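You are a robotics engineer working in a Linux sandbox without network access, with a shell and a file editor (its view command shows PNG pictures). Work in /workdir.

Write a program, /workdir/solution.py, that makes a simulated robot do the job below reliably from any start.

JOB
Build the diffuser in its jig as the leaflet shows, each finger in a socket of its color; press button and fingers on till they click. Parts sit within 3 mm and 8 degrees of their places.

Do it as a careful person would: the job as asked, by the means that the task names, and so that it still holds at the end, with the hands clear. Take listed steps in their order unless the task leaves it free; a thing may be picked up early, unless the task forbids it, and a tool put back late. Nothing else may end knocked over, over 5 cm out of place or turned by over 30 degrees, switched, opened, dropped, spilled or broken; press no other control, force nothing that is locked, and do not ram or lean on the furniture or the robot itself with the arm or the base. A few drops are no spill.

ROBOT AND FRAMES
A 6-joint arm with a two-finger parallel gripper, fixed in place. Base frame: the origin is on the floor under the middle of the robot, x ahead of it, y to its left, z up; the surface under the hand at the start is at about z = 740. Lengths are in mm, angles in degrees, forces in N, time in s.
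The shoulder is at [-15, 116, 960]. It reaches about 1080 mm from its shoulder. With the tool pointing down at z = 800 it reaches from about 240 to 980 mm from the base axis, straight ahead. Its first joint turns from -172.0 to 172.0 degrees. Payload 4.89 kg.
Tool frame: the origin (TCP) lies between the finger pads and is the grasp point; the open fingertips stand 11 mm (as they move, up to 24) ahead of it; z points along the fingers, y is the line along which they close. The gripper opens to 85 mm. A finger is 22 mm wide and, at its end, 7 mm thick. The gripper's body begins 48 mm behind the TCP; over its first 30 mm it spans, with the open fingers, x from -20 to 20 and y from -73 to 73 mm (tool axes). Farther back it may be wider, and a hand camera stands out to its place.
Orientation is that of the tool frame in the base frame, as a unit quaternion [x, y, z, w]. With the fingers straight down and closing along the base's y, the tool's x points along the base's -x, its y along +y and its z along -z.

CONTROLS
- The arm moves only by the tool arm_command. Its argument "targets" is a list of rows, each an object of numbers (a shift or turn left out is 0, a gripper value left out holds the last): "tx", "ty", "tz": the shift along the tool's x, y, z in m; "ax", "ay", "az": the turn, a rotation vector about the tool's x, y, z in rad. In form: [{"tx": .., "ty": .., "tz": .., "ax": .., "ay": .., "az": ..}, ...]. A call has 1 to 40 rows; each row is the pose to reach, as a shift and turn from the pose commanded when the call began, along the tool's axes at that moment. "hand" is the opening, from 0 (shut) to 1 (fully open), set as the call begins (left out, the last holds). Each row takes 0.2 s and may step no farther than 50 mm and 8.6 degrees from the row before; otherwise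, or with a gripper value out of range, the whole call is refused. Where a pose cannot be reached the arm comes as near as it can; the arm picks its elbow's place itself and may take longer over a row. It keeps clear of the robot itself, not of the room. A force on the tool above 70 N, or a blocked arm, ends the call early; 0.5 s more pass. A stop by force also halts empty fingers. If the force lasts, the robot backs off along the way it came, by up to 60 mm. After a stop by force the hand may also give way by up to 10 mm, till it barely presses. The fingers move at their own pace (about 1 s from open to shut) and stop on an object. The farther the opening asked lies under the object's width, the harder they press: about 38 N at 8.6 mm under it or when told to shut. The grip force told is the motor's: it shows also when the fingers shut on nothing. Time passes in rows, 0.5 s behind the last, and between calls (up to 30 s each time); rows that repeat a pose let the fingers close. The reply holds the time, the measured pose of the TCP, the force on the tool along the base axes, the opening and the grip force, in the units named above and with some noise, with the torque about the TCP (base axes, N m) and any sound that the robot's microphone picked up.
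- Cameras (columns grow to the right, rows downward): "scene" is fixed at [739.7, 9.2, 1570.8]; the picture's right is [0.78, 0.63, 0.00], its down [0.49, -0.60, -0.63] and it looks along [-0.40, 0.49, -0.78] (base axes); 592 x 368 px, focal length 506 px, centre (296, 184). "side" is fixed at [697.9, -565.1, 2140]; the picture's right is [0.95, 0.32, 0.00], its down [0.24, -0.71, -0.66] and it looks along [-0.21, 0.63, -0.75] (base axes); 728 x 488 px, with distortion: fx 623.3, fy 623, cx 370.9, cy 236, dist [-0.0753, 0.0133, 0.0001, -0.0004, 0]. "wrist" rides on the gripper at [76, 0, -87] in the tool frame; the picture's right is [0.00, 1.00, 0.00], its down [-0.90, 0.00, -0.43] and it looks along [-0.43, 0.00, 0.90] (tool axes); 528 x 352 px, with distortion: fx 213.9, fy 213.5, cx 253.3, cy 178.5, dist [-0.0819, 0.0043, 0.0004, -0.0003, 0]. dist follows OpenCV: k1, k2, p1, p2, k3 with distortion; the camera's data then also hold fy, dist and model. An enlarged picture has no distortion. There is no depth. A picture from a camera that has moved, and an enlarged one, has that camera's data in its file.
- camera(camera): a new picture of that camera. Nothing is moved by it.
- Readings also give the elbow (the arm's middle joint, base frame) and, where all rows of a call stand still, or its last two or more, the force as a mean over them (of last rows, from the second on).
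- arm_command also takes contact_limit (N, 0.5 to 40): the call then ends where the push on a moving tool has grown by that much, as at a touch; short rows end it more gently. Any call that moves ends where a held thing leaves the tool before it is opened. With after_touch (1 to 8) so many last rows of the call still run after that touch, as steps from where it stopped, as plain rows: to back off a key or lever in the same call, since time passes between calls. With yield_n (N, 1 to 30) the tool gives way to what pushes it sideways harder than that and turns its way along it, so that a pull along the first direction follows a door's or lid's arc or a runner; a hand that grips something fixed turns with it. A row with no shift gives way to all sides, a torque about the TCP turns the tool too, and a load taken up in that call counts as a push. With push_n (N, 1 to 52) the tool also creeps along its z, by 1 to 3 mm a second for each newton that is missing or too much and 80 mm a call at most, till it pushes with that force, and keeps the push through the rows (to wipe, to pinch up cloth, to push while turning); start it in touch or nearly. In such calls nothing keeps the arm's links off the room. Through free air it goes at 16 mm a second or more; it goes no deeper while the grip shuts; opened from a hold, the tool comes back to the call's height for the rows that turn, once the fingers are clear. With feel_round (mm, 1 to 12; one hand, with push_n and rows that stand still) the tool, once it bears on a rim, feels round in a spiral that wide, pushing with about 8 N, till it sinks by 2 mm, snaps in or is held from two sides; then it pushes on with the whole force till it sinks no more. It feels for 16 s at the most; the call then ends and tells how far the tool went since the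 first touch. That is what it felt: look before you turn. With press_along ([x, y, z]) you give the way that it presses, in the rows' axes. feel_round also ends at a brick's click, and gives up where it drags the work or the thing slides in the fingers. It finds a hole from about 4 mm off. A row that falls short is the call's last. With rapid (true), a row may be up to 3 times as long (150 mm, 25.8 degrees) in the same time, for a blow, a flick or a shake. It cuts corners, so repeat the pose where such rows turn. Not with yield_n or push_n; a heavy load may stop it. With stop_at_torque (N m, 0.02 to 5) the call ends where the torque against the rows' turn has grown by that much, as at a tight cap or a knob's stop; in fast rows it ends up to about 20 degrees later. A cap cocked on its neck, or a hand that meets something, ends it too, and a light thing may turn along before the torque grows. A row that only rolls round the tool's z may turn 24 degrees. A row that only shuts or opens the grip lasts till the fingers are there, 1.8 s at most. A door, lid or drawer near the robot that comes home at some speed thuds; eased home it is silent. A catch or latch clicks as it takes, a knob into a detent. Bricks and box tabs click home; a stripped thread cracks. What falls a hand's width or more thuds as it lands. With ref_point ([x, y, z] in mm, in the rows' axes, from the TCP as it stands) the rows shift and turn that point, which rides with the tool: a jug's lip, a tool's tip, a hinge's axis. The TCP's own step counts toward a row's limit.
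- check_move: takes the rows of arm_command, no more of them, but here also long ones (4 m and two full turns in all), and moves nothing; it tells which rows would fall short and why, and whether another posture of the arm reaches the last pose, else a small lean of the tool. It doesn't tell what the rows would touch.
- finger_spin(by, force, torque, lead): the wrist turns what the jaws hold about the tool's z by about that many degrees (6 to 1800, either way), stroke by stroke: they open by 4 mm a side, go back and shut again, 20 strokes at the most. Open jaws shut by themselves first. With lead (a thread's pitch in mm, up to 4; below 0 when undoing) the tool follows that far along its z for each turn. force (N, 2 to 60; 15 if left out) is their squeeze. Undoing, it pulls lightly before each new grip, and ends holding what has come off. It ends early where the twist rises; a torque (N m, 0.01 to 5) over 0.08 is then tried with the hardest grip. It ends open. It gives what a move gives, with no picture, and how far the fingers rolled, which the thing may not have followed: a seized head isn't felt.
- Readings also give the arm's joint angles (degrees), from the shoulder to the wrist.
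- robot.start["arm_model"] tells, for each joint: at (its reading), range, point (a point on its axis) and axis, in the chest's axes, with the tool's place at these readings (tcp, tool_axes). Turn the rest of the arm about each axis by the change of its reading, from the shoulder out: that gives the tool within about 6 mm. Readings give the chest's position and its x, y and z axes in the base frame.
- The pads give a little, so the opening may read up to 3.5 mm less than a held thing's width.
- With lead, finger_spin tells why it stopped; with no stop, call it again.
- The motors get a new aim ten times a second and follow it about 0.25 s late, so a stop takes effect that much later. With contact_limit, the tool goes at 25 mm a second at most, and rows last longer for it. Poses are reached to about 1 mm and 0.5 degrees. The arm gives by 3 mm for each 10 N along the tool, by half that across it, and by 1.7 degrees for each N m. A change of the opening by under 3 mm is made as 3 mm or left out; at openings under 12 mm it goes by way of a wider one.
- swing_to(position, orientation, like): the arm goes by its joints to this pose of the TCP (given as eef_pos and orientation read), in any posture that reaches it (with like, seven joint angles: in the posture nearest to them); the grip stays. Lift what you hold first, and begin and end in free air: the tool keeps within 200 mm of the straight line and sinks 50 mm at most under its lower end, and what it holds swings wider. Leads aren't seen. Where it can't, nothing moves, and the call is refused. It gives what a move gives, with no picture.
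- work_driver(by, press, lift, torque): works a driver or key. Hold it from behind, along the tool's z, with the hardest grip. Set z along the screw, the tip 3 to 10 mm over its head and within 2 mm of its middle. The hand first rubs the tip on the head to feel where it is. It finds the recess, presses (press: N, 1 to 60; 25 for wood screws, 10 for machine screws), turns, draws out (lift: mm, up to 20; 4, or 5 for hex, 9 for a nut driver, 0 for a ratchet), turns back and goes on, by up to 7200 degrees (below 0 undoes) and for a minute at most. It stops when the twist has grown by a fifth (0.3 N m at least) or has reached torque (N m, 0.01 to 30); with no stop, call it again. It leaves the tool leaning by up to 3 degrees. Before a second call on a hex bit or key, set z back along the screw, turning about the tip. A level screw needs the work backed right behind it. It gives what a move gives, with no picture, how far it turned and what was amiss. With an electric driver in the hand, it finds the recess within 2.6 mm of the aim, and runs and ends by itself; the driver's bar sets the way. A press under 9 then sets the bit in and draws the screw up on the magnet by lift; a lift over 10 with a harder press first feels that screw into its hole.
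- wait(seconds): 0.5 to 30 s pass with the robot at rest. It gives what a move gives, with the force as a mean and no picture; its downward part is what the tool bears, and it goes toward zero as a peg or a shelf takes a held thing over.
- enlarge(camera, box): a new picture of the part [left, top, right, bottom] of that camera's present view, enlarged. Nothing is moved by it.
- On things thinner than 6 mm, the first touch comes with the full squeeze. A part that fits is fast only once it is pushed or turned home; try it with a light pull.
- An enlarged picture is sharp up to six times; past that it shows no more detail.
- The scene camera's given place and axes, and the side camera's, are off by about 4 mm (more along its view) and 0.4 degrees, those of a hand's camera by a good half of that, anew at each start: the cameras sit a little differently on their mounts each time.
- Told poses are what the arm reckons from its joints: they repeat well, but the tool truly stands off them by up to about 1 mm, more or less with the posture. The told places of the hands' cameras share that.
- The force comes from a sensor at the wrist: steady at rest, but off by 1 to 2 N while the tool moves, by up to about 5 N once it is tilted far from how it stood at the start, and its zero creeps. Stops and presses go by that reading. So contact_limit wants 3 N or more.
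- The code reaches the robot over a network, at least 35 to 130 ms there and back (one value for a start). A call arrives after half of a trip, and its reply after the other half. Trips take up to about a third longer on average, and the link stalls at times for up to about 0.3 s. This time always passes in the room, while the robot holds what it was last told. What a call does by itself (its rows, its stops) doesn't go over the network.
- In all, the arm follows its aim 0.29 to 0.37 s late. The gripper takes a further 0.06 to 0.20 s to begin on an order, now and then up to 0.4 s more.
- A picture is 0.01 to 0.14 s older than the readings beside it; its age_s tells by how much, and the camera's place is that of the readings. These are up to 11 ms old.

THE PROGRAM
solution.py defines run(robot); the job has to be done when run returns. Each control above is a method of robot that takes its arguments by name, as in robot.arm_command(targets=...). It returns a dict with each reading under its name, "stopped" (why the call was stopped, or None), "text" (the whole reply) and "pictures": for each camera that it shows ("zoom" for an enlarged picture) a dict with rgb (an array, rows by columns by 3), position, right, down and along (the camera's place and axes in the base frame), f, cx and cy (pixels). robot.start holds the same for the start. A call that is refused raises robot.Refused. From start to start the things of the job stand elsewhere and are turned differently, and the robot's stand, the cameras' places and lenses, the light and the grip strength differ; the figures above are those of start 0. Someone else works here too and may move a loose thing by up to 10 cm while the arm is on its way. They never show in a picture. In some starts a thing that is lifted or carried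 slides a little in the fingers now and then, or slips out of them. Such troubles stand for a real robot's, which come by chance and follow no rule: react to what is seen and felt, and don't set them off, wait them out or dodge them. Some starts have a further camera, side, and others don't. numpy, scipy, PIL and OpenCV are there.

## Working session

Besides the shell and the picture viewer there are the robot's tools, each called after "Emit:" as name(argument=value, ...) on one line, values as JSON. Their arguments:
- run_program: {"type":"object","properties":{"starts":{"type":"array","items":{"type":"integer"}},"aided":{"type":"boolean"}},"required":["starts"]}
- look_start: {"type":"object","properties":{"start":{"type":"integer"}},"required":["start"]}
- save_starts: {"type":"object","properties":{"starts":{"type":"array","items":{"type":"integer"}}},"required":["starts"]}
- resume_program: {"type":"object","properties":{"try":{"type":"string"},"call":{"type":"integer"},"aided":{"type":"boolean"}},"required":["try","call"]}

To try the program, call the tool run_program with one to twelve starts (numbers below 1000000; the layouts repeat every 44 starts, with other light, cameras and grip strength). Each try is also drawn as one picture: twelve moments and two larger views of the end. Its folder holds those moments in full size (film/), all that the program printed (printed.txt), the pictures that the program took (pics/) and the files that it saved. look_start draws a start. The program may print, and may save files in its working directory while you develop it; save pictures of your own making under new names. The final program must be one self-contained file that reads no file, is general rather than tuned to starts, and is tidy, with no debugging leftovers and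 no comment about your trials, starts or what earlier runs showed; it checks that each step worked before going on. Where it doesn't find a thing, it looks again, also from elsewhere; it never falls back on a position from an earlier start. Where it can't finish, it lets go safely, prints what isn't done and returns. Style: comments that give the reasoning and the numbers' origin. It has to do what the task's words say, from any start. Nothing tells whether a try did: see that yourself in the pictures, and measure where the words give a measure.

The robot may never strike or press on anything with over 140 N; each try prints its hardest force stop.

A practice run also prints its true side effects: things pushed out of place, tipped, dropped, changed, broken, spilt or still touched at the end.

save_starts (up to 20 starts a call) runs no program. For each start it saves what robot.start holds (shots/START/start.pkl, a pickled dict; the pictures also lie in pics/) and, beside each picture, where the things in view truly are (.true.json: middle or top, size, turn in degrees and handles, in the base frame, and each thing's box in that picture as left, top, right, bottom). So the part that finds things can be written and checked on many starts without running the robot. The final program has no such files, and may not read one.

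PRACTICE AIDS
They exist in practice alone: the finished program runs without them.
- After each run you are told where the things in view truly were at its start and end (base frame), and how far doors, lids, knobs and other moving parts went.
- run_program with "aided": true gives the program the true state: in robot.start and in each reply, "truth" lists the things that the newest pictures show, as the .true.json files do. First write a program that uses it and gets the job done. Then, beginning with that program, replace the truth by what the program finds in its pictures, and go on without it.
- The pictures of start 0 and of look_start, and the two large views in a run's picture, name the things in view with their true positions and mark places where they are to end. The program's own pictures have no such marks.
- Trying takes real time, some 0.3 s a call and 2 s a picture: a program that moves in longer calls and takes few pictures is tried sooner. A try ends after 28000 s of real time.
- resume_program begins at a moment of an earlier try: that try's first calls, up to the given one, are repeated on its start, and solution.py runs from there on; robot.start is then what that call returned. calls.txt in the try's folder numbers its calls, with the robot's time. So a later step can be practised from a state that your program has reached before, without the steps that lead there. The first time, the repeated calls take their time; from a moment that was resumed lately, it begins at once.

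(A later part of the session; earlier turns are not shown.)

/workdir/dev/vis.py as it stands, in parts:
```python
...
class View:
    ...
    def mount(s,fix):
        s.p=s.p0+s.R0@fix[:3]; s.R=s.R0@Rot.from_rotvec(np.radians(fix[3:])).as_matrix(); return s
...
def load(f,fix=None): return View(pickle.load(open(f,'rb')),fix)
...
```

View /workdir/dev/m.png

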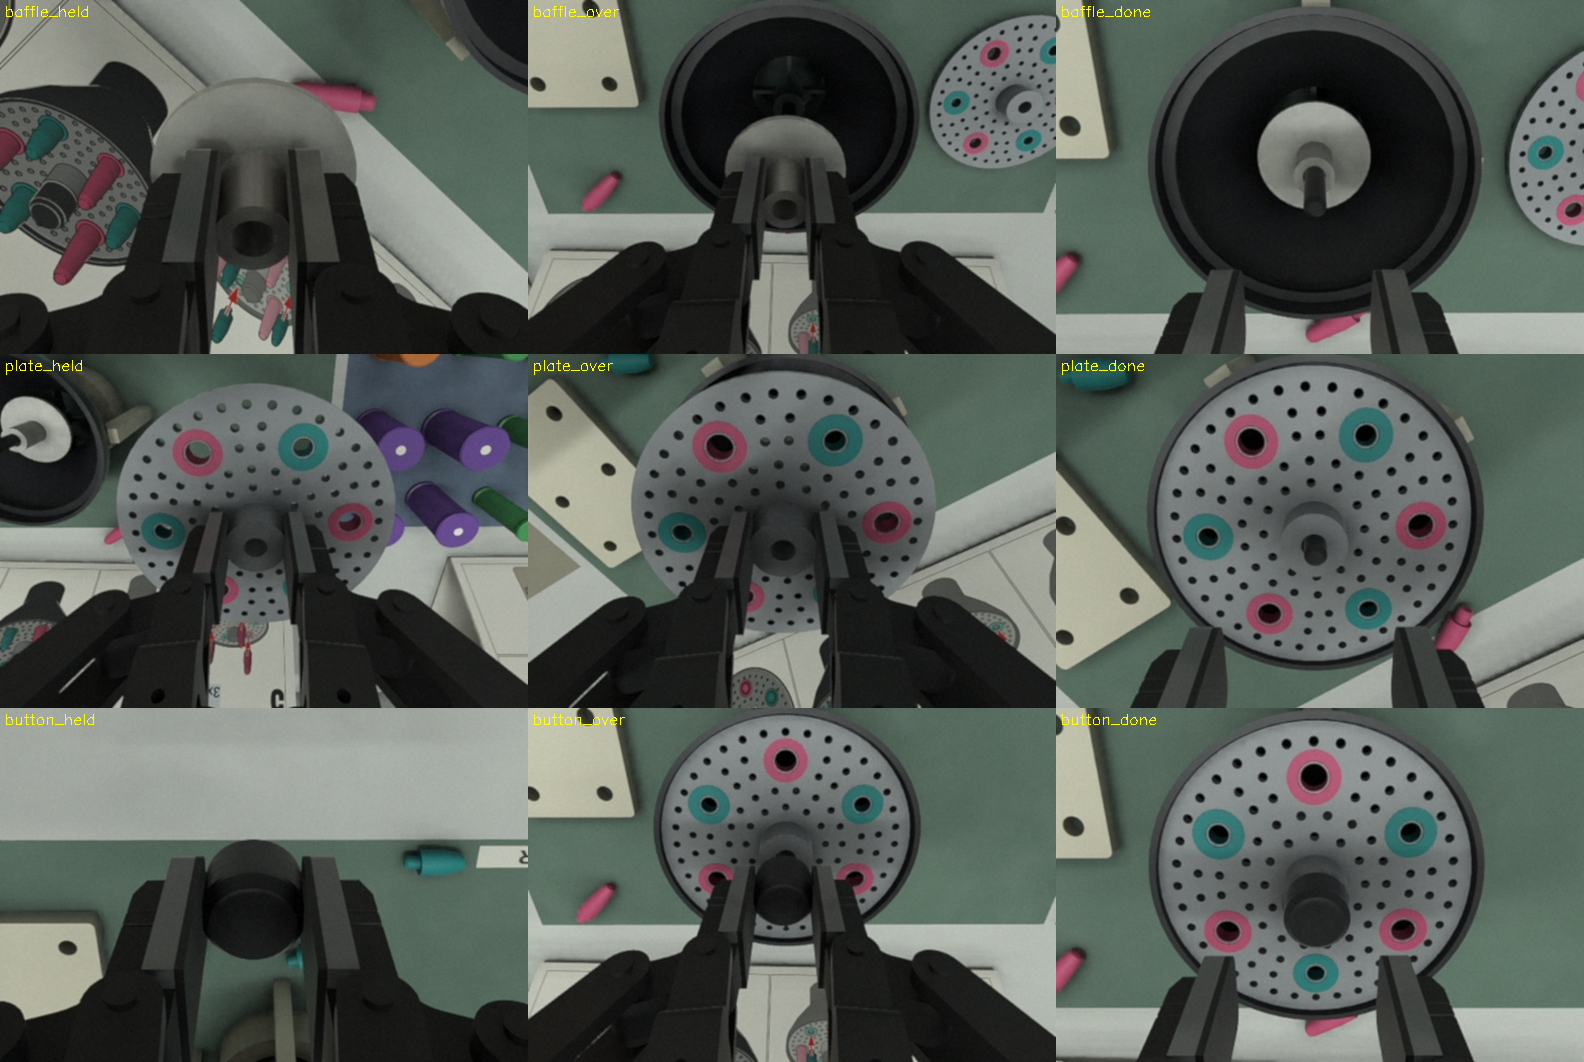

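```bash
mkdir -p /workdir/dev/src; cd /workdir/dev/src; cat > 10_head.py <<'E'
"""Builds the hair-dryer diffuser in its jig.

The leaflet's order is: bowl (it stands in the jig), air baffle over the post,
face plate, centre button, three long pink fingers, three short teal fingers.

The hand's camera does the measuring; it is first calibrated on the six holes
of the finger rack. Fingers lie on the bench but go in upright, so each one is
taken with a leaning hand, swung upright, stood in the rack, and taken again
from above for a straight push into its socket.

Lengths are in mm, angles in degrees, forces in N. Sizes of parts and of the
station were measured in calibrated close-ups; sizes of the hand come from its
description and from photographs of it.
"""
from dataclasses import dataclass
from functools import cached_property, lru_cache

import cv2
import numpy as np
from scipy import ndimage
from scipy.optimize import least_squares
from scipy.spatial.transform import Rotation

UP = np.array([0.0, 0.0, 1.0])
NOMINAL_TABLE = 740.0       # from the task; refined by the calibration

# Heights are over the bench top.
RACK_TOP, RACK_HALF, RACK_PITCH, RACK_HOLE = 12.0, (41.0, 66.0), 50.0, 5.3
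RIM_TOP, RIM_RADIUS, RIM_INSIDE, POST_TOP = 92.0, 62.5, 59.0, 112.0
JIG_RADIUS = 66.0           # takes in the three legs and the bowl
PLATE_FACE, PLATE_RADIUS, SOCKET_CIRCLE, SOCKET_RING = 8.0, 58.5, 40.0, 9.4
PEG, FINGER_RADIUS = 8.0, 7.0
# Height of each part's underside when it is home.
SEAT = {"baffle": 56.5, "plate": 79.0, "button": 101.5}
FACE_HOME = SEAT["plate"] + PLATE_FACE

# Outlines as (height, radius). A finger's heights count from its shoulder.
FINGER_PEG = {"pink": [(-8, 3.1), (-6.5, 4.4), (0, 4.4)],
              "teal": [(-8, 2.1), (-6.5, 3.4), (0, 3.4)]}
FINGER_BODY = {"pink": [(0, 7), (12, 7), (24, 6.05), (34.3, 4.8), (36, 3.2)],
               "teal": [(0, 7), (11.5, 7), (18, 5.8), (23.8, 4.1), (25, 2.6)]}
BUTTON_BODY = [(0, 11), (13, 11), (15.2, 9), (16.5, 5), (17, 0.5)]
# The long finger rests on its taper, tip down; the short one lies level.
FINGER_DIP = {"pink": 5.0, "teal": 0.0}
# What the pads close on: diameter, and its lowest and highest point.
HUB = {"baffle": (16, 3.0, 25.0), "plate": (24, 8.0, 22.0), "button": (22, 0.0, 14.0)}
NAMES = {"baffle": "air baffle", "plate": "face plate", "button": "centre button",
         "pink": "long finger", "teal": "short finger"}


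class Setback(Exception):
    """A step did not work out; it may be tried again."""


class GiveUp(Exception):
    """The job cannot be finished."""


def heading(angle):
    return np.array([np.cos(np.radians(angle)), np.sin(np.radians(angle)), 0.0])


def bearing(vector):
    return float(np.degrees(np.arctan2(vector[1], vector[0])))


def wrap(angle, period=360.0):
    return (angle + period / 2) % period - period / 2


def norm(vectors):
    return np.linalg.norm(vectors, axis=-1)


def turn(degrees):
    return Rotation.from_rotvec(np.radians(degrees)).as_matrix()


def level(point, z):
    return np.array([point[0], point[1], z], float)


E
cat > 20_vision.py <<'E'
# ---------------------------------------------------------------- pictures

class View:
    """A picture with its camera; mount is the camera's shift and turn from its told pose."""

    def __init__(self, picture, mount=np.zeros(6), white=np.ones(3)):
        self.told_p = np.array(picture["position"], float)
        axes = np.array([picture["right"], picture["down"], picture["along"]], float).T
        self.told_R = Rotation.from_matrix(axes).as_matrix()
        self.focal = np.array([picture["f"], picture.get("fy") or picture["f"]], float)
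        self.centre = np.array([picture["cx"], picture["cy"]], float)
        self.dist = picture.get("dist")
        self.rgb = (np.asarray(picture["rgb"]) / white).astype(np.float32)
        self.size = np.array(self.rgb.shape[1::-1])
        self.remount(mount)

    def remount(self, mount):
        self.p = self.told_p + self.told_R @ mount[:3]
        self.R = self.told_R @ turn(mount[3:])

    def depth(self, points):
        return (points - self.p) @ self.R[:, 2]

    def project(self, points):
        local = (points - self.p) @ self.R
        x, y = np.moveaxis(local[..., :2] / np.maximum(local[..., 2:], 1e-3), -1, 0)
        if self.dist is not None:
            k1, k2, p1, p2, k3 = self.dist
            rr = np.minimum(x * x + y * y, 3.5)     # the lens model folds back farther out
            k = 1 + k1 * rr + k2 * rr ** 2 + k3 * rr ** 3
            x, y = (x * k + 2 * p1 * x * y + p2 * (rr + 2 * x * x),
                    y * k + 2 * p2 * x * y + p1 * (rr + 2 * y * y))
        return self.centre + self.focal * np.stack([x, y], -1)

    def shows(self, points, margin=0.0):
        pixel = self.project(points)
        return ((pixel > margin) & (pixel < self.size - margin)).all(-1)

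    def sample(self, pixels):
        """Colours at a grid of pixel positions; NaN outside the picture."""
        x, y = np.moveaxis(np.clip(pixels - 0.5, -9, 9999).astype(np.float32), -1, 0)
        return cv2.remap(self.rgb, x.copy(), y.copy(), cv2.INTER_LINEAR, borderValue=(np.nan,) * 3)

    def from_above(self, centre, half, step):
        """The level plane through centre, to scale: its colours and its points."""
        ticks = np.arange(-half, half + step / 2, step)
        x, y = np.meshgrid(ticks, ticks)
        points = centre + np.stack([x, y, 0 * x], -1)
        return self.sample(self.project(points)), points


def tone(rgb, name):
    """How much of a part's colour a pixel has. Pink is told from the red box by its blue."""
    r, g, b = np.moveaxis(rgb, -1, 0)
    if name == "pink":
        return np.minimum(r - g, 3 * (b - g))
    if name == "teal":
        return np.minimum(g - r, b - r)
    return -g if name == "dark" else g


def purity(rgb, name):
    """Tone apart from brightness: about 0.27 on a finger, under 0.05 on bench and mats."""
    return np.nan_to_num(tone(rgb, name) / (rgb.sum(-1) + 0.1))


def disc(radius):
    return cv2.getStructuringElement(cv2.MORPH_ELLIPSE, (2 * round(radius) + 1,) * 2)


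def blobs(mask, points, smallest, largest):
    """The points of each connected patch whose area (mm2) lies within the limits."""
    labels, _ = ndimage.label(mask)
    cell = norm(points[0, 1] - points[0, 0]) ** 2
    found = []
    for number, window in enumerate(ndimage.find_objects(labels), 1):
        patch = points[window][labels[window] == number]
        if smallest <= len(patch) * cell <= largest:
            found.append(patch)
    return found


def dark_spots(rgb, points, across, ratio):
    """Mask of spots up to so many mm across that are darker than all round them."""
    step = norm(points[0, 1] - points[0, 0])
    green = cv2.GaussianBlur(np.nan_to_num(rgb[..., 1]), (0, 0), 0.7)
    ground = cv2.morphologyEx(green, cv2.MORPH_CLOSE, disc(across / 2 / step))
    return (green < ratio * ground) & np.isfinite(rgb[..., 1])


# ------------------------------------------------------ fitting the models

def lathe(profile, at=(0.0, 0.0)):
    """Points on the circles of a round piece about the z axis."""
    angle = np.linspace(0, 2 * np.pi, 72, endpoint=False)
    return np.concatenate([np.c_[at[0] + r * np.cos(angle), at[1] + r * np.sin(angle), z + 0 * angle]
                           for z, r in profile])


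def socket_offset(index):
    """Socket 0 is pink and lies on the plate's x axis; the colours alternate."""
    return SOCKET_CIRCLE * heading(60 * index)


def socket_colour(index):
    return ("pink", "teal")[index % 2]


# A model is a list of convex pieces, each with the tone that is higher inside
# its outline than outside ("any" where that depends on what lies behind).
MODELS = {
    "hole": [(lathe([(0, RACK_HOLE)]), "dark")],
    "bowl": [(lathe([(RIM_TOP, RIM_INSIDE)]), "dark"), (lathe([(RIM_TOP, RIM_RADIUS)]), "any")],
    "baffle": [(lathe([(25, 4.5)]), "dark"), (lathe([(3, 24)]), "any")],
    "button": [(lathe(BUTTON_BODY), "dark")],
    "plate": [(lathe([(PLATE_FACE, SOCKET_RING)], socket_offset(k)), socket_colour(k)) for k in range(6)],
    **{c: [(lathe(FINGER_PEG[c]), c), (lathe(FINGER_BODY[c]), c)] for c in ("pink", "teal")},
}


@dataclass(eq=False)
class Thing:
    """A part and its pose: p is the middle of its underside (a finger's shoulder), R's z its axis."""
    kind: str
    p: np.ndarray
    R: np.ndarray
    match: float = 0.0      # share of the model's outline that the picture confirmed

    @property
    def axis(self):
        return self.R[:, 2]

    @property
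    def upright(self):
        return self.axis[2] > 0.94

    def moved(self, change):
        """After a shift along and a turn about its own axes."""
        return Thing(self.kind, self.p + self.R @ change[:3], self.R @ turn(change[3:]))

    def place(self, points):
        return self.p + points @ self.R.T


def outline(view, thing):
    """Points along the model's visible outline: (own coordinates, outward normals, tone) a piece."""
    pieces = MODELS[thing.kind]
    pixels = [view.project(thing.place(points)).astype(np.float32) for points, _ in pieces]
    hulls = [cv2.convexHull(pixel, returnPoints=False)[:, 0] for pixel in pixels]
    scale = view.focal[0] / view.depth(thing.p)
    for k, (points, name) in enumerate(pieces):
        loop = np.append(hulls[k], hulls[k][0])
        edges = np.diff(pixels[k][loop], axis=0)
        run = np.append(0, np.cumsum(norm(edges)))
        at = np.linspace(0, run[-1], int(np.clip(run[-1] / scale / 0.8, 24, 120)), endpoint=False)
        own = np.stack([np.interp(at, run, column) for column in points[loop].T], -1)
        edge = edges[np.searchsorted(run, at, "right") - 1]
        normals = np.c_[edge[:, 1], -edge[:, 0]] / norm(edge)[:, None]
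        pixel = view.project(thing.place(own))
        normals *= np.sign(((pixel - pixel.mean(0)) * normals).sum(1))[:, None]
        keep = np.ones(len(own), bool)
        if thing.kind in FINGER_BODY:       # peg and body each cover a stretch of the other
            other = pixels[1 - k][hulls[1 - k]]
            keep = np.array([cv2.pointPolygonTest(other, tuple(u), True) < -0.4 * scale for u in pixel])
        if keep.any():
            yield own[keep], normals[keep], name


def find_edges(view, thing, span):
    """Seeks the picture's edge within span mm of each outline point.

    Gives the points, their normals, the edge pixels, px per mm, and which are real edges.
    """
    found = []
    offsets = np.arange(-span - 1, span + 1.01, 0.05)
    for own, normals, name in outline(view, thing):
        world = thing.place(own)
        scale = view.focal[0] / view.depth(world)
        line = view.project(world)[:, None] + (normals * scale[:, None])[:, None] * offsets[:, None]
        colours = view.sample(line)
        blur = max(0.2, 1.2 / scale.mean()) / 0.05
        slope = -ndimage.gaussian_filter1d(tone(colours, name), blur, axis=1, order=1)
        slope = np.nan_to_num(abs(slope) if name == "any" else slope)
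        peaks = (slope[:, 1:-1] >= slope[:, :-2]) & (slope[:, 1:-1] > slope[:, 2:])
        best = 1 + (slope[:, 1:-1] * peaks * np.exp(-0.5 * (offsets[1:-1] / span) ** 2)).argmax(1)
        rows = np.arange(len(own))
        # An edge is a step of at least 3.5 % of the bench's white; grain stays under that.
        step = slope[rows, best] * blur * np.sqrt(2 * np.pi)
        found.append((own, normals, line[rows, best], scale, step > 0.035))
    return [np.concatenate(column) for column in zip(*found)]


def track(views, guess, freedom, spans=(3.0, 1.5, 0.8, 0.6)):
    """Fits a thing's outline to the pictures' edges.

    freedom is how far the guess may be off: mm along, then degrees about, its own axes.
    """
    change, freedom = np.zeros(6), np.array(freedom, float)
    for span in spans:
        edges = [find_edges(view, guess.moved(change), span) for view in views]
        real = np.concatenate([e[4] for e in edges])

        def gaps(trial):
            thing = guess.moved(trial)
            return np.concatenate([((view.project(thing.place(own)) - seen) * normals).sum(1) / scale
                                   for view, (own, normals, seen, scale, _) in zip(views, edges)])

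        def errors(trial):
            # Far edges belong to something else and count for less and less. Neighbouring
            # points err alike, so each is trusted to 0.5 mm only against the guess.
            gap, soft = gaps(trial)[real], span / 3
            return np.append(np.sign(gap) * soft * np.sqrt(np.log1p((gap / soft) ** 2)) / 0.5,
                             trial / freedom)

        change = least_squares(errors, change, x_scale=np.minimum(freedom, 1), max_nfev=15).x
    thing = guess.moved(change)
    thing.match = float(np.mean(real & (abs(gaps(change)) < 0.4)))
    return thing


# Freedoms of a thing that stands, of a plate, and of a finger that lies (its x is down).
STANDING, FLAT = (9, 9, 0.1, 0.1, 0.1, 0.1), (9, 9, 0.1, 0.1, 0.1, 20)
LYING, FREE = (0.1, 9, 9, 30, 0.2, 0.1), (9, 9, 9, 30, 30, 0.1)


def lying_finger(colour, shoulder, angle, floor):
    """A finger at rest on a floor, its tip toward angle."""
    dip = FINGER_DIP[colour]
    rise = FINGER_RADIUS * np.cos(np.radians(dip)) + FINGER_BODY[colour][1][0] * np.sin(np.radians(dip))
    return Thing(colour, level(shoulder, floor + rise), turn(angle * UP) @ turn([0, 90 + dip, 0]))


@lru_cache(maxsize=None)
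def finger_stencil(colour, angle, step):
    """A lying finger from above, shoulder in the middle: positive on it, negative just round it."""
    half = round(40 / step)
    shape = np.zeros((2 * half + 1,) * 2, np.uint8)
    finger = lying_finger(colour, np.zeros(3), angle, 0.0)
    for points, _ in MODELS[colour]:
        corners = np.rint((finger.place(points)[:, :2] / step + half) * 16).astype(np.int32)
        cv2.fillConvexPoly(shape, cv2.convexHull(corners), 1, shift=4)
    border = cv2.dilate(shape, disc(3 / step)) - shape
    return ((shape - 0.6 * border) / shape.sum()).astype(np.float32)


def match_fingers(view, colour, centre, half, step):
    """Rough poses of the fingers that lie on the level of centre, best first."""
    rgb, points = view.from_above(centre + FINGER_RADIUS * UP, half, step)
    mask = (purity(rgb, colour) > 0.12).astype(np.float32)
    found = []
    while mask.sum() * step ** 2 > 120 and len(found) < 4:
        scores = [cv2.filter2D(mask, -1, finger_stencil(colour, angle, step), borderType=cv2.BORDER_CONSTANT)
                  for angle in range(0, 360, 10)]
        k, row, column = np.unravel_index(np.argmax(scores), np.shape(scores))
        if scores[k][row, column] < 0.45:
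            break
        finger = lying_finger(colour, points[row, column], 10 * k, centre[2])
        finger.match = float(scores[k][row, column])
        found.append(finger)
        mask[off_axis(points, finger) < FINGER_RADIUS + 1.5] = 0
    return found


def off_axis(points, finger):
    """Distance of points from a finger's axis between its ends."""
    along = np.clip((points - finger.p) @ finger.axis, 3 - PEG, FINGER_BODY[finger.kind][-1][0] - 4)
    return norm(points - finger.p - along[..., None] * finger.axis)


E
cat > ../dbg.py <<'E'
import json,pickle,glob,os,sys
def loadpic(f):
    if f.endswith('.pkl'): return pickle.load(open(f,'rb'))
    d=json.load(open(f[:-4]+'.json')); d['rgb']=cv2.imread(f)[:,:,::-1]; return d
def draw(view,things,span=.8,gain=170,k=2):
    im=cv2.resize((view.rgb*gain).clip(0,255).astype(np.uint8),None,fx=k,fy=k,interpolation=cv2.INTER_CUBIC)
    for t in things:
        own,n,seen,sc,real=find_edges(view,t,span)
        for u,s,r in zip(view.project(t.place(own)),seen,real):
            cv2.circle(im,tuple(np.rint(u*k-.5).astype(int)),1,(255,255,0),-1)
            if r: cv2.circle(im,tuple(np.rint(s*k-.5).astype(int)),1,(0,0,255),-1)
    return im
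def show(im,f='/workdir/dev/m.png'): cv2.imwrite(f,np.nan_to_num(im)[:,:,::-1].clip(0,255).astype(np.uint8))
def grid(ims,n):
    H=max(i.shape[0] for i in ims); W=max(i.shape[1] for i in ims)
    o=np.zeros((H*((len(ims)+n-1)//n),W*n,3),np.uint8)
    for k,i in enumerate(ims): o[k//n*H:k//n*H+i.shape[0],k%n*W:k%n*W+i.shape[1]]=i
    return o
np.set_printoptions(suppress=True,linewidth=200,precision=2)
E
cat > ../t1.py <<'E'
exec(open('src/10_head.py').read()+open('src/20_vision.py').read()+open('dbg.py').read())
import time
fix=np.load('fix7.npy'); W=np.array([165,172,168.]); D='../runs/006_start7/'
ims=[]
for n,c,P in (('long','pink',[528,358,739.5]),('short','teal',[466,478,739.5])):
    vs=[View(loadpic(D+f'{n}_{k}.pkl'),fix,W) for k in range(3)]
    t0=time.time(); g=match_fingers(vs[0],c,np.array(P),45,.75)[0]; print(g.p,g.axis,g.match,time.time()-t0)
    for v in vs:
        for fr in (LYING,FREE):
            t0=time.time(); t=track([v],g,fr); print(t.p,t.axis.round(3),bearing(t.axis),t.match,time.time()-t0)
    t=track(vs,g,FREE); print('all',t.p,t.axis.round(3),t.match)
    ims.append(draw(vs[0],[t]))
    # profile residuals
    R=[]
    for v in vs[:2]:
        own,nn,seen,sc,real=find_edges(v,t,.8); gap=((seen-v.project(t.place(own)))*nn).sum(1)/sc
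        R+=list(zip(own[:,2],norm(own[:,:2]),gap))
    R=np.array(R)
    print([(s,round(float(np.median(R[np.rint(R[:,0]/2)*2==s,2])),2)) for s in range(-8,38,2) if (np.rint(R[:,0]/2)*2==s).any()])
for n,P,fr,a in (('button',[327,406,739.5],STANDING,0),('baffle',[611,635,740],STANDING,0),('plate',[388,715,739.5],FLAT,-102),('bowl',[491,590,739.5],STANDING,0)):
    vs=[View(loadpic(f),fix,W) for f in sorted(glob.glob(D+f'{n}_?.pkl'))]
    g=Thing(n,np.array(P,float),turn(a*UP))
    for v in vs:
        t=track([v],g,fr); print(n,t.p,bearing(t.R[:,0]),t.match)
    t=track(vs,g,(9,9,9,.1,.1,fr[5])); print('all',t.p,t.match)
    own,nn,seen,sc,real=find_edges(vs[0],t,.8); gap=((seen-vs[0].project(t.place(own)))*nn).sum(1)/sc; print([np.median(x).round(2) for x in np.array_split(gap,6)])
    ims.append(draw(vs[0 if n!='button' else 2],[t]))
show(grid(ims,2))
E
cd ..; python3 t1.py
```

```text
[526.5  371.5  747.52] [ 0.17 -0.98 -0.09] 0.8883116841316223 0.058753252029418945
[525.94 371.31 747.49] [ 0.2  -0.98 -0.09] -78.42191452025487 0.9485294117647058 0.026085853576660156
[525.98 371.44 745.43] [ 0.2  -0.97 -0.1 ] -78.3894123914652 1.0 0.020025014877319336
[525.64 371.21 747.49] [ 0.2  -0.98 -0.09] -78.44344297657607 0.9029850746268657 0.021361589431762695
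[525.64 371.37 744.56] [ 0.2  -0.98 -0.08] -78.39439968965593 0.9925925925925926 0.022578001022338867
[525.78 371.15 747.48] [ 0.2  -0.98 -0.09] -78.61690752858738 0.9296875 0.024400949478149414
[526.95 372.41 745.9 ] [ 0.2  -0.97 -0.09] -78.2608875319036 1.0 0.018950700759887695
all [525.82 371.25 747.34] [ 0.2  -0.98 -0.09] 0.9095477386934674
[(-8, -0.1), (-6, 0.02), (-4, 0.02), (-2, 0.15), (0, -0.15), (2, -0.1), (4, -0.05), (6, -0.05), (8, -0.2), (10, 0.0), (12, -0.1), (14, -0.08), (16, -0.1), (18, -0.2), (20, -0.05), (22, -0.28), (24, -0.08), (26, -0.25), (28, 0.0), (30, -0.1), (32, 0.0), (34, -0.4), (36, -0.4)]
[469.75 469.   746.5 ] [-0.34  0.94  0.  ] 0.8735042810440063 0.05440855026245117
[468.87 468.98 746.49] [-0.26  0.96 -0.  ] 105.31648351052903 0.9626168224299065 0.01779007911682129
[468.95 468.97 744.13] [-0.26  0.96 -0.01] 105.30789227337421 0.9906542056074766 0.0168302059173584
[468.68 469.18 746.49] [-0.26  0.96 -0.  ] 105.22540405833188 0.9732142857142857 0.016626358032226562
[468.73 469.12 744.65] [-0.26  0.96 -0.  ] 105.24491212716704 1.0 0.017087936401367188
[468.74 469.46 746.49] [-0.26  0.96 -0.  ] 105.21594300869565 0.9690721649484536 0.01913762092590332
[469.46 470.17 745.56] [-0.25  0.97 -0.01] 104.67726017926736 0.9680851063829787 0.024379968643188477
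all [468.76 469.11 746.58] [-0.26  0.96 -0.  ] 0.9525316455696202
[(-8, 0.0), (-6, -0.05), (-4, -0.03), (-2, -0.03), (0, -0.1), (2, -0.12), (4, -0.15), (6, -0.15), (8, -0.15), (10, -0.15), (12, -0.05), (14, -0.05), (16, -0.1), (18, -0.1), (20, 0.05), (22, 0.0), (24, -0.25)]
button [328.38 405.6  739.5 ] -3.0799246193901245e-05 1.0
button [328.17 405.34 739.5 ] -6.957898415077977e-05 1.0
button [328.5  405.99 739.51] 4.5781888569368964e-05 0.82
all [328.23 405.51 740.16] 0.9863013698630136
[np.float64(0.05), np.float64(-0.1), np.float64(-0.2), np.float64(-0.1), np.float64(0.05), np.float64(0.1)]
baffle [611.   633.92 739.96] 2.800668856557293e-08 1.0
baffle [610.96 634.13 739.98] 6.485259689831204e-05 0.8701298701298701
all [610.97 634.01 740.01] 0.9363057324840764
[np.float64(0.0), np.float64(-0.05), np.float64(0.0), np.float64(-0.1), np.float64(-0.2), np.float64(-0.2)]
plate [387.77 713.74 739.47] -101.61552753608846 1.0
plate [387.86 713.79 739.52] -101.58610055133727 1.0
plate [387.79 714.06 739.55] -101.60006911351387 1.0
all [387.79 713.8  739.7 ] 1.0
[np.float64(0.05), np.float64(-0.05), np.float64(0.05), np.float64(-0.05), np.float64(0.05), np.float64(-0.05)]
bowl [491.99 590.02 739.37] -0.000898524585282467 0.25833333333333336
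bowl [492.26 589.5  739.37] -5.8767007256510776e-05 0.2875
bowl [492.06 589.98 739.48] -0.00014844993272770065 0.30833333333333335
all [491.85 589.87 737.26] 0.3972222222222222
[np.float64(0.4), np.float64(0.35), np.float64(0.05), np.float64(-0.6), np.float64(-0.6), np.float64(-0.7)]
```

View /workdir/dev/m.png

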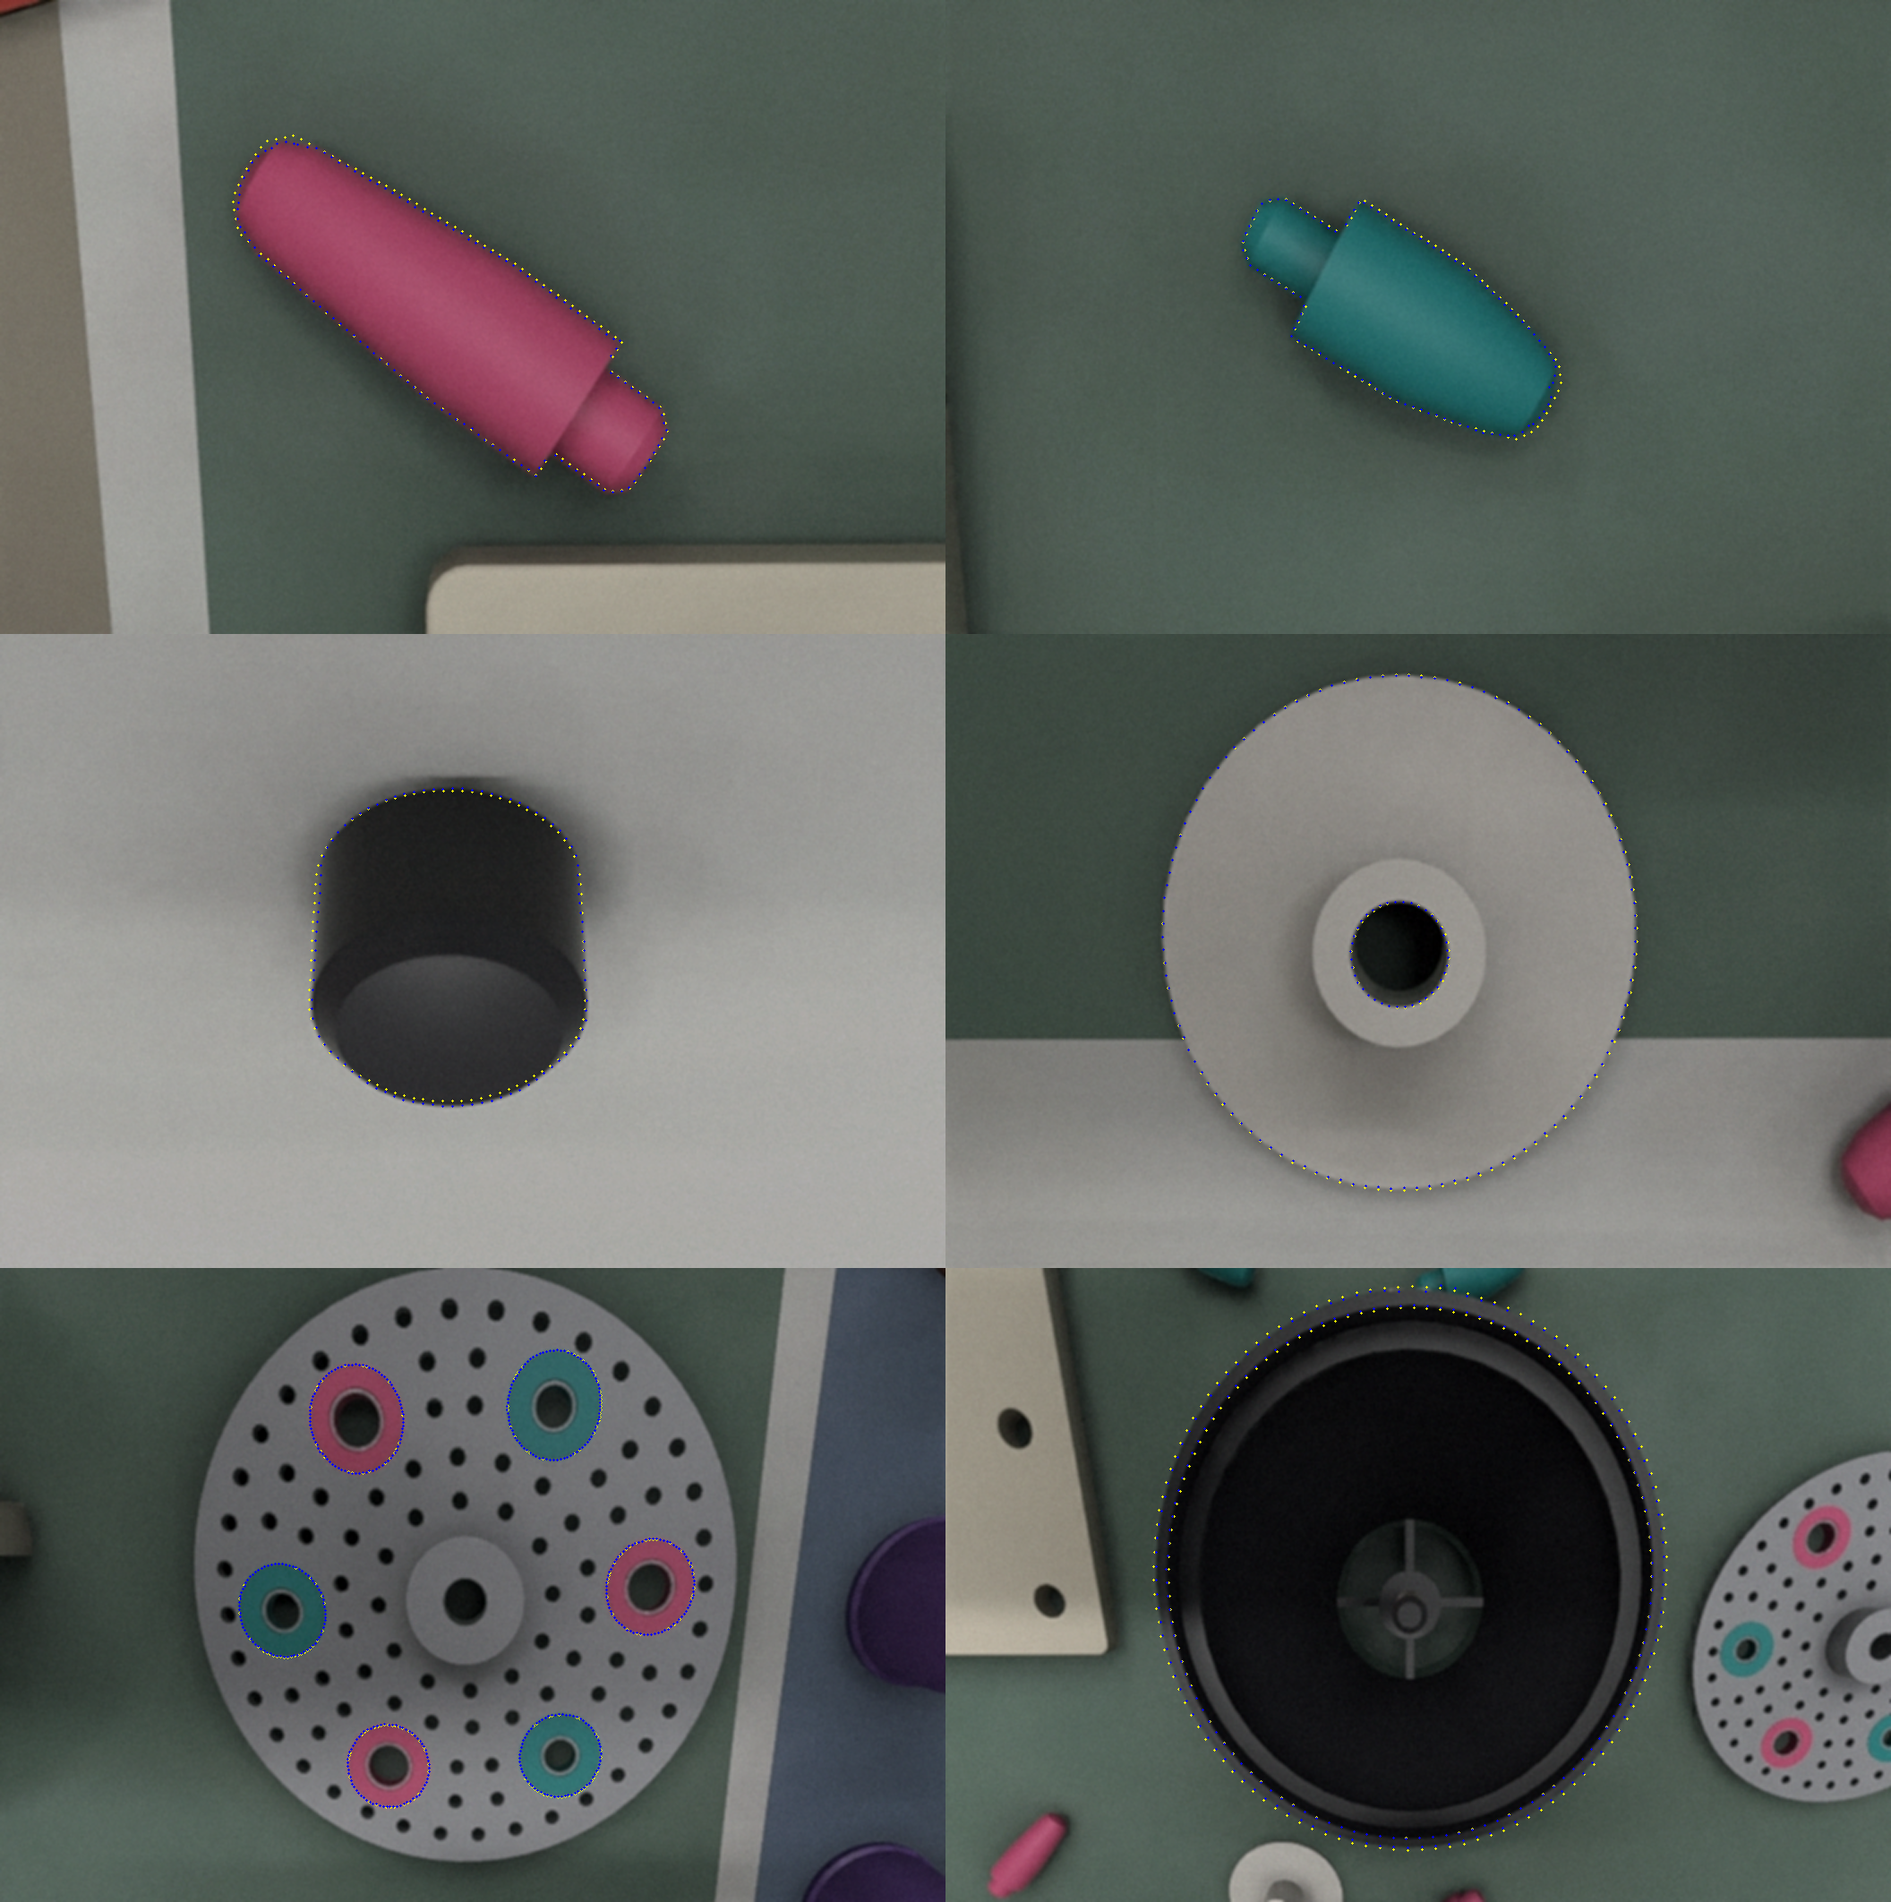

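```bash
cd /workdir/dev/src; python3 - <<'E'
s=open('10_head.py').read()
s=s.replace("RIM_TOP, RIM_RADIUS, RIM_INSIDE, POST_TOP = 92.0, 62.5, 59.0, 112.0","RIM_TOP, RIM_RADIUS, RIM_INSIDE, POST_TOP = 92.0, 61.4, 58.6, 112.0")
s=s.replace("""{"pink": [(0, 7), (12, 7), (24, 6.05), (34.3, 4.8), (36, 3.2)],
               "teal": [(0, 7), (11.5, 7), (18, 5.8), (23.8, 4.1), (25, 2.6)]}""","""{"pink": [(0, 6.9), (12, 6.9), (24, 5.9), (34, 4.7), (35.6, 3.1)],
               "teal": [(0, 6.9), (11.5, 6.9), (18, 5.7), (23.7, 4.1), (24.7, 2.6)]}""")
s=s.replace("(15.2, 9), (16.5, 5), (17, 0.5)]","(15.5, 9), (16.9, 5), (17.4, 0.5)]")
open('10_head.py','w').write(s)
E
cat > 30_arm.py <<'E'
# ------------------------------------------------------------ hand and arm

FULL_OPENING, PAD_HALF = 85.0, 11.0
CAMERA_AT = np.array([76.0, 0.0, -87.0])


@dataclass(frozen=True, eq=False)
class Pose:
    """A tool pose with the closing line level.

    yaw is the heading of the camera's side; it is not wrapped, so that a move
    never turns through the last joint's stop. tilt swings the fingers toward
    that heading, which lifts the camera.
    """
    p: np.ndarray
    yaw: float
    tilt: float = 0.0

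    @cached_property
    def R(self):
        ahead = heading(self.yaw)
        return np.c_[ahead, np.cross(-UP, ahead), -UP] @ turn([0, self.tilt, 0])

    def shifted(self, shift):
        return Pose(self.p + shift, self.yaw, self.tilt)

    def at(self, point):
        return Pose(np.array(point, float), self.yaw, self.tilt)

    def place(self, points):
        return self.p + points @ self.R.T

    def line_to(self, goal, step=45.0, angle=8.0):
        """Evenly spaced poses up to goal; the defaults stay under a row's 50 mm and 8.6 degrees."""
        swing = np.hypot(goal.yaw - self.yaw, goal.tilt - self.tilt)
        count = max(1, int(np.ceil(max(norm(goal.p - self.p) / step, swing / angle))))
        return [Pose(self.p + t * (goal.p - self.p), self.yaw + t * (goal.yaw - self.yaw),
                     self.tilt + t * (goal.tilt - self.tilt)) for t in np.arange(1, count + 1) / count]


def tip_lead(opening):
    """How far the fingertips stand ahead of the TCP; they swing on 57.5 mm links (checked by touch)."""
    return np.sqrt(57.5 ** 2 - (opening / 2 - 5.7) ** 2) - 33.4


def tip_drop(opening, tilt):
    """How far the pads' lowest corner lies under the TCP."""
    return tip_lead(opening) * np.cos(np.radians(tilt)) + PAD_HALF * abs(np.sin(np.radians(tilt)))


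def box_points(low, high, spacing):
    ticks = [np.linspace(a, b, int(np.ceil((b - a) / spacing)) + 1) for a, b in zip(low, high)]
    return np.stack(np.meshgrid(*ticks), -1).reshape(-1, 3)


@lru_cache(maxsize=None)
def hand_points(opening):
    """Points over the hand's surface in tool coordinates: (the pads' ends, all the rest)."""
    gap, tip = opening / 2, tip_lead(opening)
    pad = box_points([-PAD_HALF, gap, tip - 8], [PAD_HALF, gap + 7, tip], 4)
    # Sections of a finger as (z, half width, inner y, outer y), from pad to housing.
    sections = np.array([(tip - 8, 11, gap, gap + 14), (tip - 36, 12, gap, gap + 15),
                         (tip - 48, 20, gap, gap + 31), (-68, 20, 10, max(66, gap + 31)),
                         (-92, 20, 10, max(66, gap + 31))])
    links = []
    for z in np.arange(sections[0, 0], sections[-1, 0], -7):
        half, inner, outer = (np.interp(-z, -sections[:, 0], sections[:, k]) for k in (1, 2, 3))
        links += [(x, y, z) for x in (-half, 0, half) for y in (inner, (inner + outer) / 2, outer)]
    mirror = np.array([1, -1, 1])
    housing = lathe([(-64, 22)] + [(z, 39) for z in range(-85, -200, -22)])[::4]
    camera = CAMERA_AT + box_points([-14, -14, -27], [14, 14, 1], 14) @ turn([0, -25.5, 0]).T
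    back_box = box_points([-58, -13, -122], [-36, 13, -72], 13)
    return np.r_[pad, pad * mirror], np.r_[links, links * mirror, housing, camera, back_box]


class Linkage:
    """Closed-form reach of the elbow-up arm, with its lengths taken from the arm model."""

    def __init__(self, start):
        model = start["arm_model"]
        chest = np.array(start["chest position"], float)
        points, tcp = chest + np.array(model["point"]), chest + np.array(model["tcp"])
        self.base = points[0]
        out, side = heading(model["at"][0]), heading(model["at"][0] + 90)
        flat = [np.array([(p - self.base) @ out, p[2]]) for p in points]
        self.upper, self.fore = norm(flat[3] - flat[1]), norm(flat[4] - flat[3])
        self.offset = (points[6] - self.base) @ side
        self.tool = (tcp - points[5]) @ np.array(model["tool_axes"])[2]
        wrist = tcp - self.tool * np.array(model["tool_axes"])[2]
        self.link = norm(wrist - points[5])

    def homeward(self, point):
        """The yaw with the last joint in mid-range: the camera faces the robot."""
        return bearing(point - self.base) + 172

    def wrist(self, pose):
        """Middles of the three wrist housings, or None if the pose is out of easy reach."""
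        x, _, z = pose.R.T
        last = pose.p - self.tool * z
        spoke = (last - self.base)[:2]
        if norm(spoke) < 1.3 * self.offset:
            return None
        swing = bearing(spoke) - np.degrees(np.arcsin(self.offset / norm(spoke)))
        side = heading(swing + 90)
        link = np.cross(side, z)
        if norm(link) < 0.45:       # within 27 degrees of the wrist's singular pose
            return None
        link /= norm(link)
        middle = last + self.link * link
        span = np.hypot((middle - self.base) @ heading(swing), middle[2] - self.base[2])
        bend = (span ** 2 - self.upper ** 2 - self.fore ** 2) / (2 * self.upper * self.fore)
        roll = np.degrees(np.arctan2(np.cross(link, x) @ z, link @ x))
        # The elbow's range is 2 to 164 degrees and the last joint's +-175; keep well inside.
        if not np.cos(np.radians(152)) < bend < np.cos(np.radians(16)) or abs(roll) > 165:
            return None
        return np.array([last, middle, middle - self.offset * side])


class Arm:
    """Sends poses as rows and keeps track of the commanded pose that rows count from."""

    def __init__(self, robot):
        self.robot = robot
        self.reading = robot.start
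        self.linkage = Linkage(robot.start)
        self.opening = float(robot.start["gripper_width"])
        self.heard = ""
        self.R = Rotation.from_quat(robot.start["orientation"]).as_matrix()
        self.pose = Pose(self.p, self.linkage.homeward(self.p))
        self.resume_from_reading()

    @property
    def p(self):
        return np.array(self.reading["eef_pos"], float)

    @property
    def width(self):
        return float(self.reading["gripper_width"])

    @property
    def true_pose(self):
        """The pose as read; it lies up to 1 mm off the commanded one."""
        R = Rotation.from_quat(self.reading["orientation"]).as_matrix()
        return Thing("tool", self.p, R)

    def resume_from_reading(self):
        R = self.true_pose.R
        yaw = self.pose.yaw + wrap(bearing(R[:, 1]) + 90 - self.pose.yaw)
        self.pose = Pose(self.p, yaw, float(np.degrees(np.arctan2(R[:, 2] @ heading(yaw), -R[2, 2]))))
        self.R = R

    def rows(self, poses):
        return [dict(zip(("tx", "ty", "tz", "ax", "ay", "az"),
                         map(float, np.r_[(pose.p - self.pose.p) @ self.R / 1000,
                                          Rotation.from_matrix(self.R.T @ pose.R).as_rotvec()])))
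                for pose in poses]

    def send(self, poses, **options):
        """Runs the poses; False if the arm was stopped or fell short on the way."""
        for first in range(0, len(poses), 40):
            part = poses[first:first + 40]
            self.reading = self.robot.arm_command(targets=self.rows(part), **options)
            self.heard += "".join(line for line in self.reading["text"].splitlines() if line.startswith("heard"))
            if self.reading["stopped"] or norm(self.p - part[-1].p) > 4:
                self.stopped_on(part)
                return False
            self.pose, self.R = part[-1], part[-1].R
        return True

    def stopped_on(self, poses):
        """After a stop the commanded pose lies on the rows' line, as far as the tool got."""
        way = poses[-1].p - self.pose.p
        straight = all(pose.yaw == self.pose.yaw and pose.tilt == self.pose.tilt for pose in poses)
        on_line = self.pose.p + way * ((self.p - self.pose.p) @ way) / max(way @ way, 1e-9)
        if straight and norm(on_line - self.p) < 2.5:
            self.pose = self.pose.at(on_line)
        else:
            self.resume_from_reading()

    def set_hand(self, opening):
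        self.send([self.pose], hand=opening / FULL_OPENING)
        self.opening = opening or self.width

    def feel(self, goal, limit, step=5.0):
        """Goes straight toward goal; True if it met a push of limit N on the way."""
        return not self.send(self.pose.line_to(self.pose.at(goal), step), contact_limit=limit)


E
cat > ../e2.py <<'E'
import pickle
FIX=np.array([1.146,0.089,6.131,0.245,0.013,-0.086]); WHITE=np.array([165,172,168.])
def brief(r):
    keep=[l for l in r['text'].split('\n') if not l.startswith(('chest','joint','elbow','orientation','moment'))]
    return ' | '.join(keep)[:230]
def go(A,pose,hold=2,step=45,**kw):
    ok=A.send(A.pose.line_to(pose,step)+[pose]*hold,**kw)
    if not ok: print('STOP',A.reading['text'])
def zoom(A,P,rad,name):
    w=A.robot.start['pictures']['wrist']; s=A.robot.start
    v=View(w); R0=Rotation.from_quat(s['orientation']).as_matrix(); t=A.true_pose
    v.p=t.p+t.R@R0.T@(v.p-s['eef_pos']); v.R=t.R@R0.T@v.R
    u=v.project(np.array(P,float)); h=max(rad*v.focal[0]/v.depth(np.array(P,float)),30)
    r=A.robot.enlarge(camera='wrist',box=[int(b) for b in (u[0]-1.5*h,max(0,u[1]-h),u[0]+1.5*h,u[1]+h)])
    pic=r['pictures']['zoom']; pic['tool']=(t.p,t.R); pickle.dump(pic,open(name+'.pkl','wb'))
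    print('   truth',[(t['name'],t['centre'],t['tilt']) for t in r.get('truth',[]) if 'finger' in t['name'] and norm(np.array(t['centre'])-P)<45])
    return View(pic,FIX,WHITE)
def run(robot):
    np.set_printoptions(suppress=True,precision=2,linewidth=200)
    A=Arm(robot); T=739.6
    print(vars(A.linkage))
    # small corrections
    P=Pose(np.array([450,420,930.]),225); go(A,P)
    for k in range(3): A.reading=robot.wait(seconds=.5); print('wait',A.p-P.p)
    for k in range(6):
        go(A,A.pose.shifted(P.p-A.p)); print('corr',A.p-P.p)
    for k in range(6):
        go(A,P.shifted([0,0,20*(k%2)])); print('updown',A.p-A.pose.p)
    U,V=heading(-45),heading(45); B=np.array([491.4,590.4,0])
    for n,(c,P,hole,sock) in enumerate((('pink',[528,358],(176,-50),0),('teal',[466,478],(176,0),1))):
        P=level(P,T); look=Pose(P+[0,0,100],225); look=look.shifted(-76*look.R[:,0]); go(A,look.at(level(look.p,930)),hand=26/85); go(A,look)
        v=zoom(A,P+7*UP,30,f'lie{n}'); f=track([v],match_fingers(v,c,P,40,.75)[0],LYING); print(f)
        home=A.linkage.homeward(P); yaw=home+wrap(bearing(f.axis)-home); tilt=-40-FINGER_DIP[c]*.4
        g=Pose(f.p,yaw,tilt); corner=np.array([11,0,tip_lead(14)])
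        Apt=level(f.p+f.axis*(7+(f.p[2]-T-1)/np.tan(np.radians(-tilt))),T+1)
        g=g.at(Apt-g.R@corner); print('grasp',g.p,g.yaw,g.tilt,A.linkage.wrist(g))
        go(A,g.at(level(g.p,870))); go(A,g.shifted(10*UP)); go(A,g,step=5); print(brief(A.reading))
        t=A.true_pose; held=Thing(c,(f.p-t.p)@t.R,t.R.T@f.R); A.set_hand(0); print(brief(A.reading))
        go(A,g.shifted(60*UP),step=20); t=A.true_pose; pred=Thing(c,t.place(held.p),t.R@held.R)
        v=zoom(A,pred.p+10*pred.axis,25,f'held{n}'); f2=track([v],pred,(2,2,2,10,10,.1)); print('inhand',(f2.p-pred.p)@pred.R,f2.axis@pred.R,f2.match)
        go(A,g.at(level(g.p,880)))
        pt=np.degrees(np.arctan2(held.axis[0],-held.axis[2])); H=level(B+U*hole[0]+V*hole[1],T+12)
        q=Pose(H,135,pt); q=q.at(H-q.R@held.p); print('place',q.p,pt,A.linkage.wrist(q),'pad over shoulder',q.p[2]-tip_drop(14,pt)-H[2])
        go(A,q.at(level(q.p,880))); go(A,q.shifted(14*UP))
        t=A.true_pose; pred=Thing(c,t.place(held.p),t.R@held.R)
        v=zoom(A,pred.p+10*pred.axis,25,f'over{n}'); f2=track([v],pred,(2,2,2,10,10,.1)); print('inhand',(f2.p-pred.p)@pred.R,f2.axis@pred.R,f2.match, f2.p-H)
        print(A.feel(q.p,3,2),A.p-q.p,brief(A.reading))
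        A.set_hand(26); go(A,A.pose.shifted(60*UP),step=15)
        look=Pose(H+[0,0,90],225); go(A,look.at(level(look.p,880))); go(A,look)
        v=zoom(A,H+12*UP,28,f'stand{n}'); f=track([v],Thing(c,H,np.eye(3)),STANDING); print('stand',f.p-H,f.match); f3=track([v],f,FREE); print(f3.p-H,f3.axis)
        g=Pose(f.p+(tip_lead(14)+3)*UP,225); go(A,g.shifted(40*UP)); go(A,g,step=10); t=A.true_pose; held=Thing(c,(f.p-t.p)@t.R,t.R.T@f.R); print(held.p)
        A.set_hand(0); print(brief(A.reading)); go(A,g.at(level(g.p,930)),step=20)
        S=Pose(level(B,910),225); go(A,S.at(level(S.p,930))); go(A,S)
        v=zoom(A,level(B,827),62,f'plate{n}'); pl=track([v],Thing('plate',level(B,T+79),turn(225*UP)),FLAT); print('plate',pl.p,bearing(pl.R[:,0]),pl.match)
        K=pl.place(socket_offset(sock)+8*UP); q=S.at(K+(tip_lead(14)+3)*UP-S.R@(held.p*[1,0,0])); go(A,q.at(level(q.p,910))); go(A,q.shifted(12*UP))
        t=A.true_pose; pred=Thing(c,t.place(held.p),t.R@held.R)
        v=zoom(A,pred.p+5*pred.axis,25,f'ins{n}'); f2=track([v],pred,(2,2,2,10,10,.1)); print('inhand',(f2.p-pred.p)@pred.R,f2.axis@pred.R,f2.match, f2.p-K)
        print(A.feel(q.p-UP,3,2),A.p-q.p,brief(A.reading))
        print(A.feel(q.p-12*UP,22,1),A.p-q.p,brief(A.reading))
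        A.reading=robot.wait(seconds=.5); print(A.p-q.p,brief(A.reading))
        A.set_hand(26); print(brief(A.reading)); go(A,A.pose.at(level(A.p,930)),step=15); print(A.p-A.pose.p)
        zoom(A,K,62,f'done{n}')
E
cd /workdir; cat dev/src/*.py dev/e2.py > solution.py; tail -3 runs/007_start7/calls.txt
```

```text
77 121.3 s arm_command
78 121.3 s enlarge
79 121.4 s camera
```

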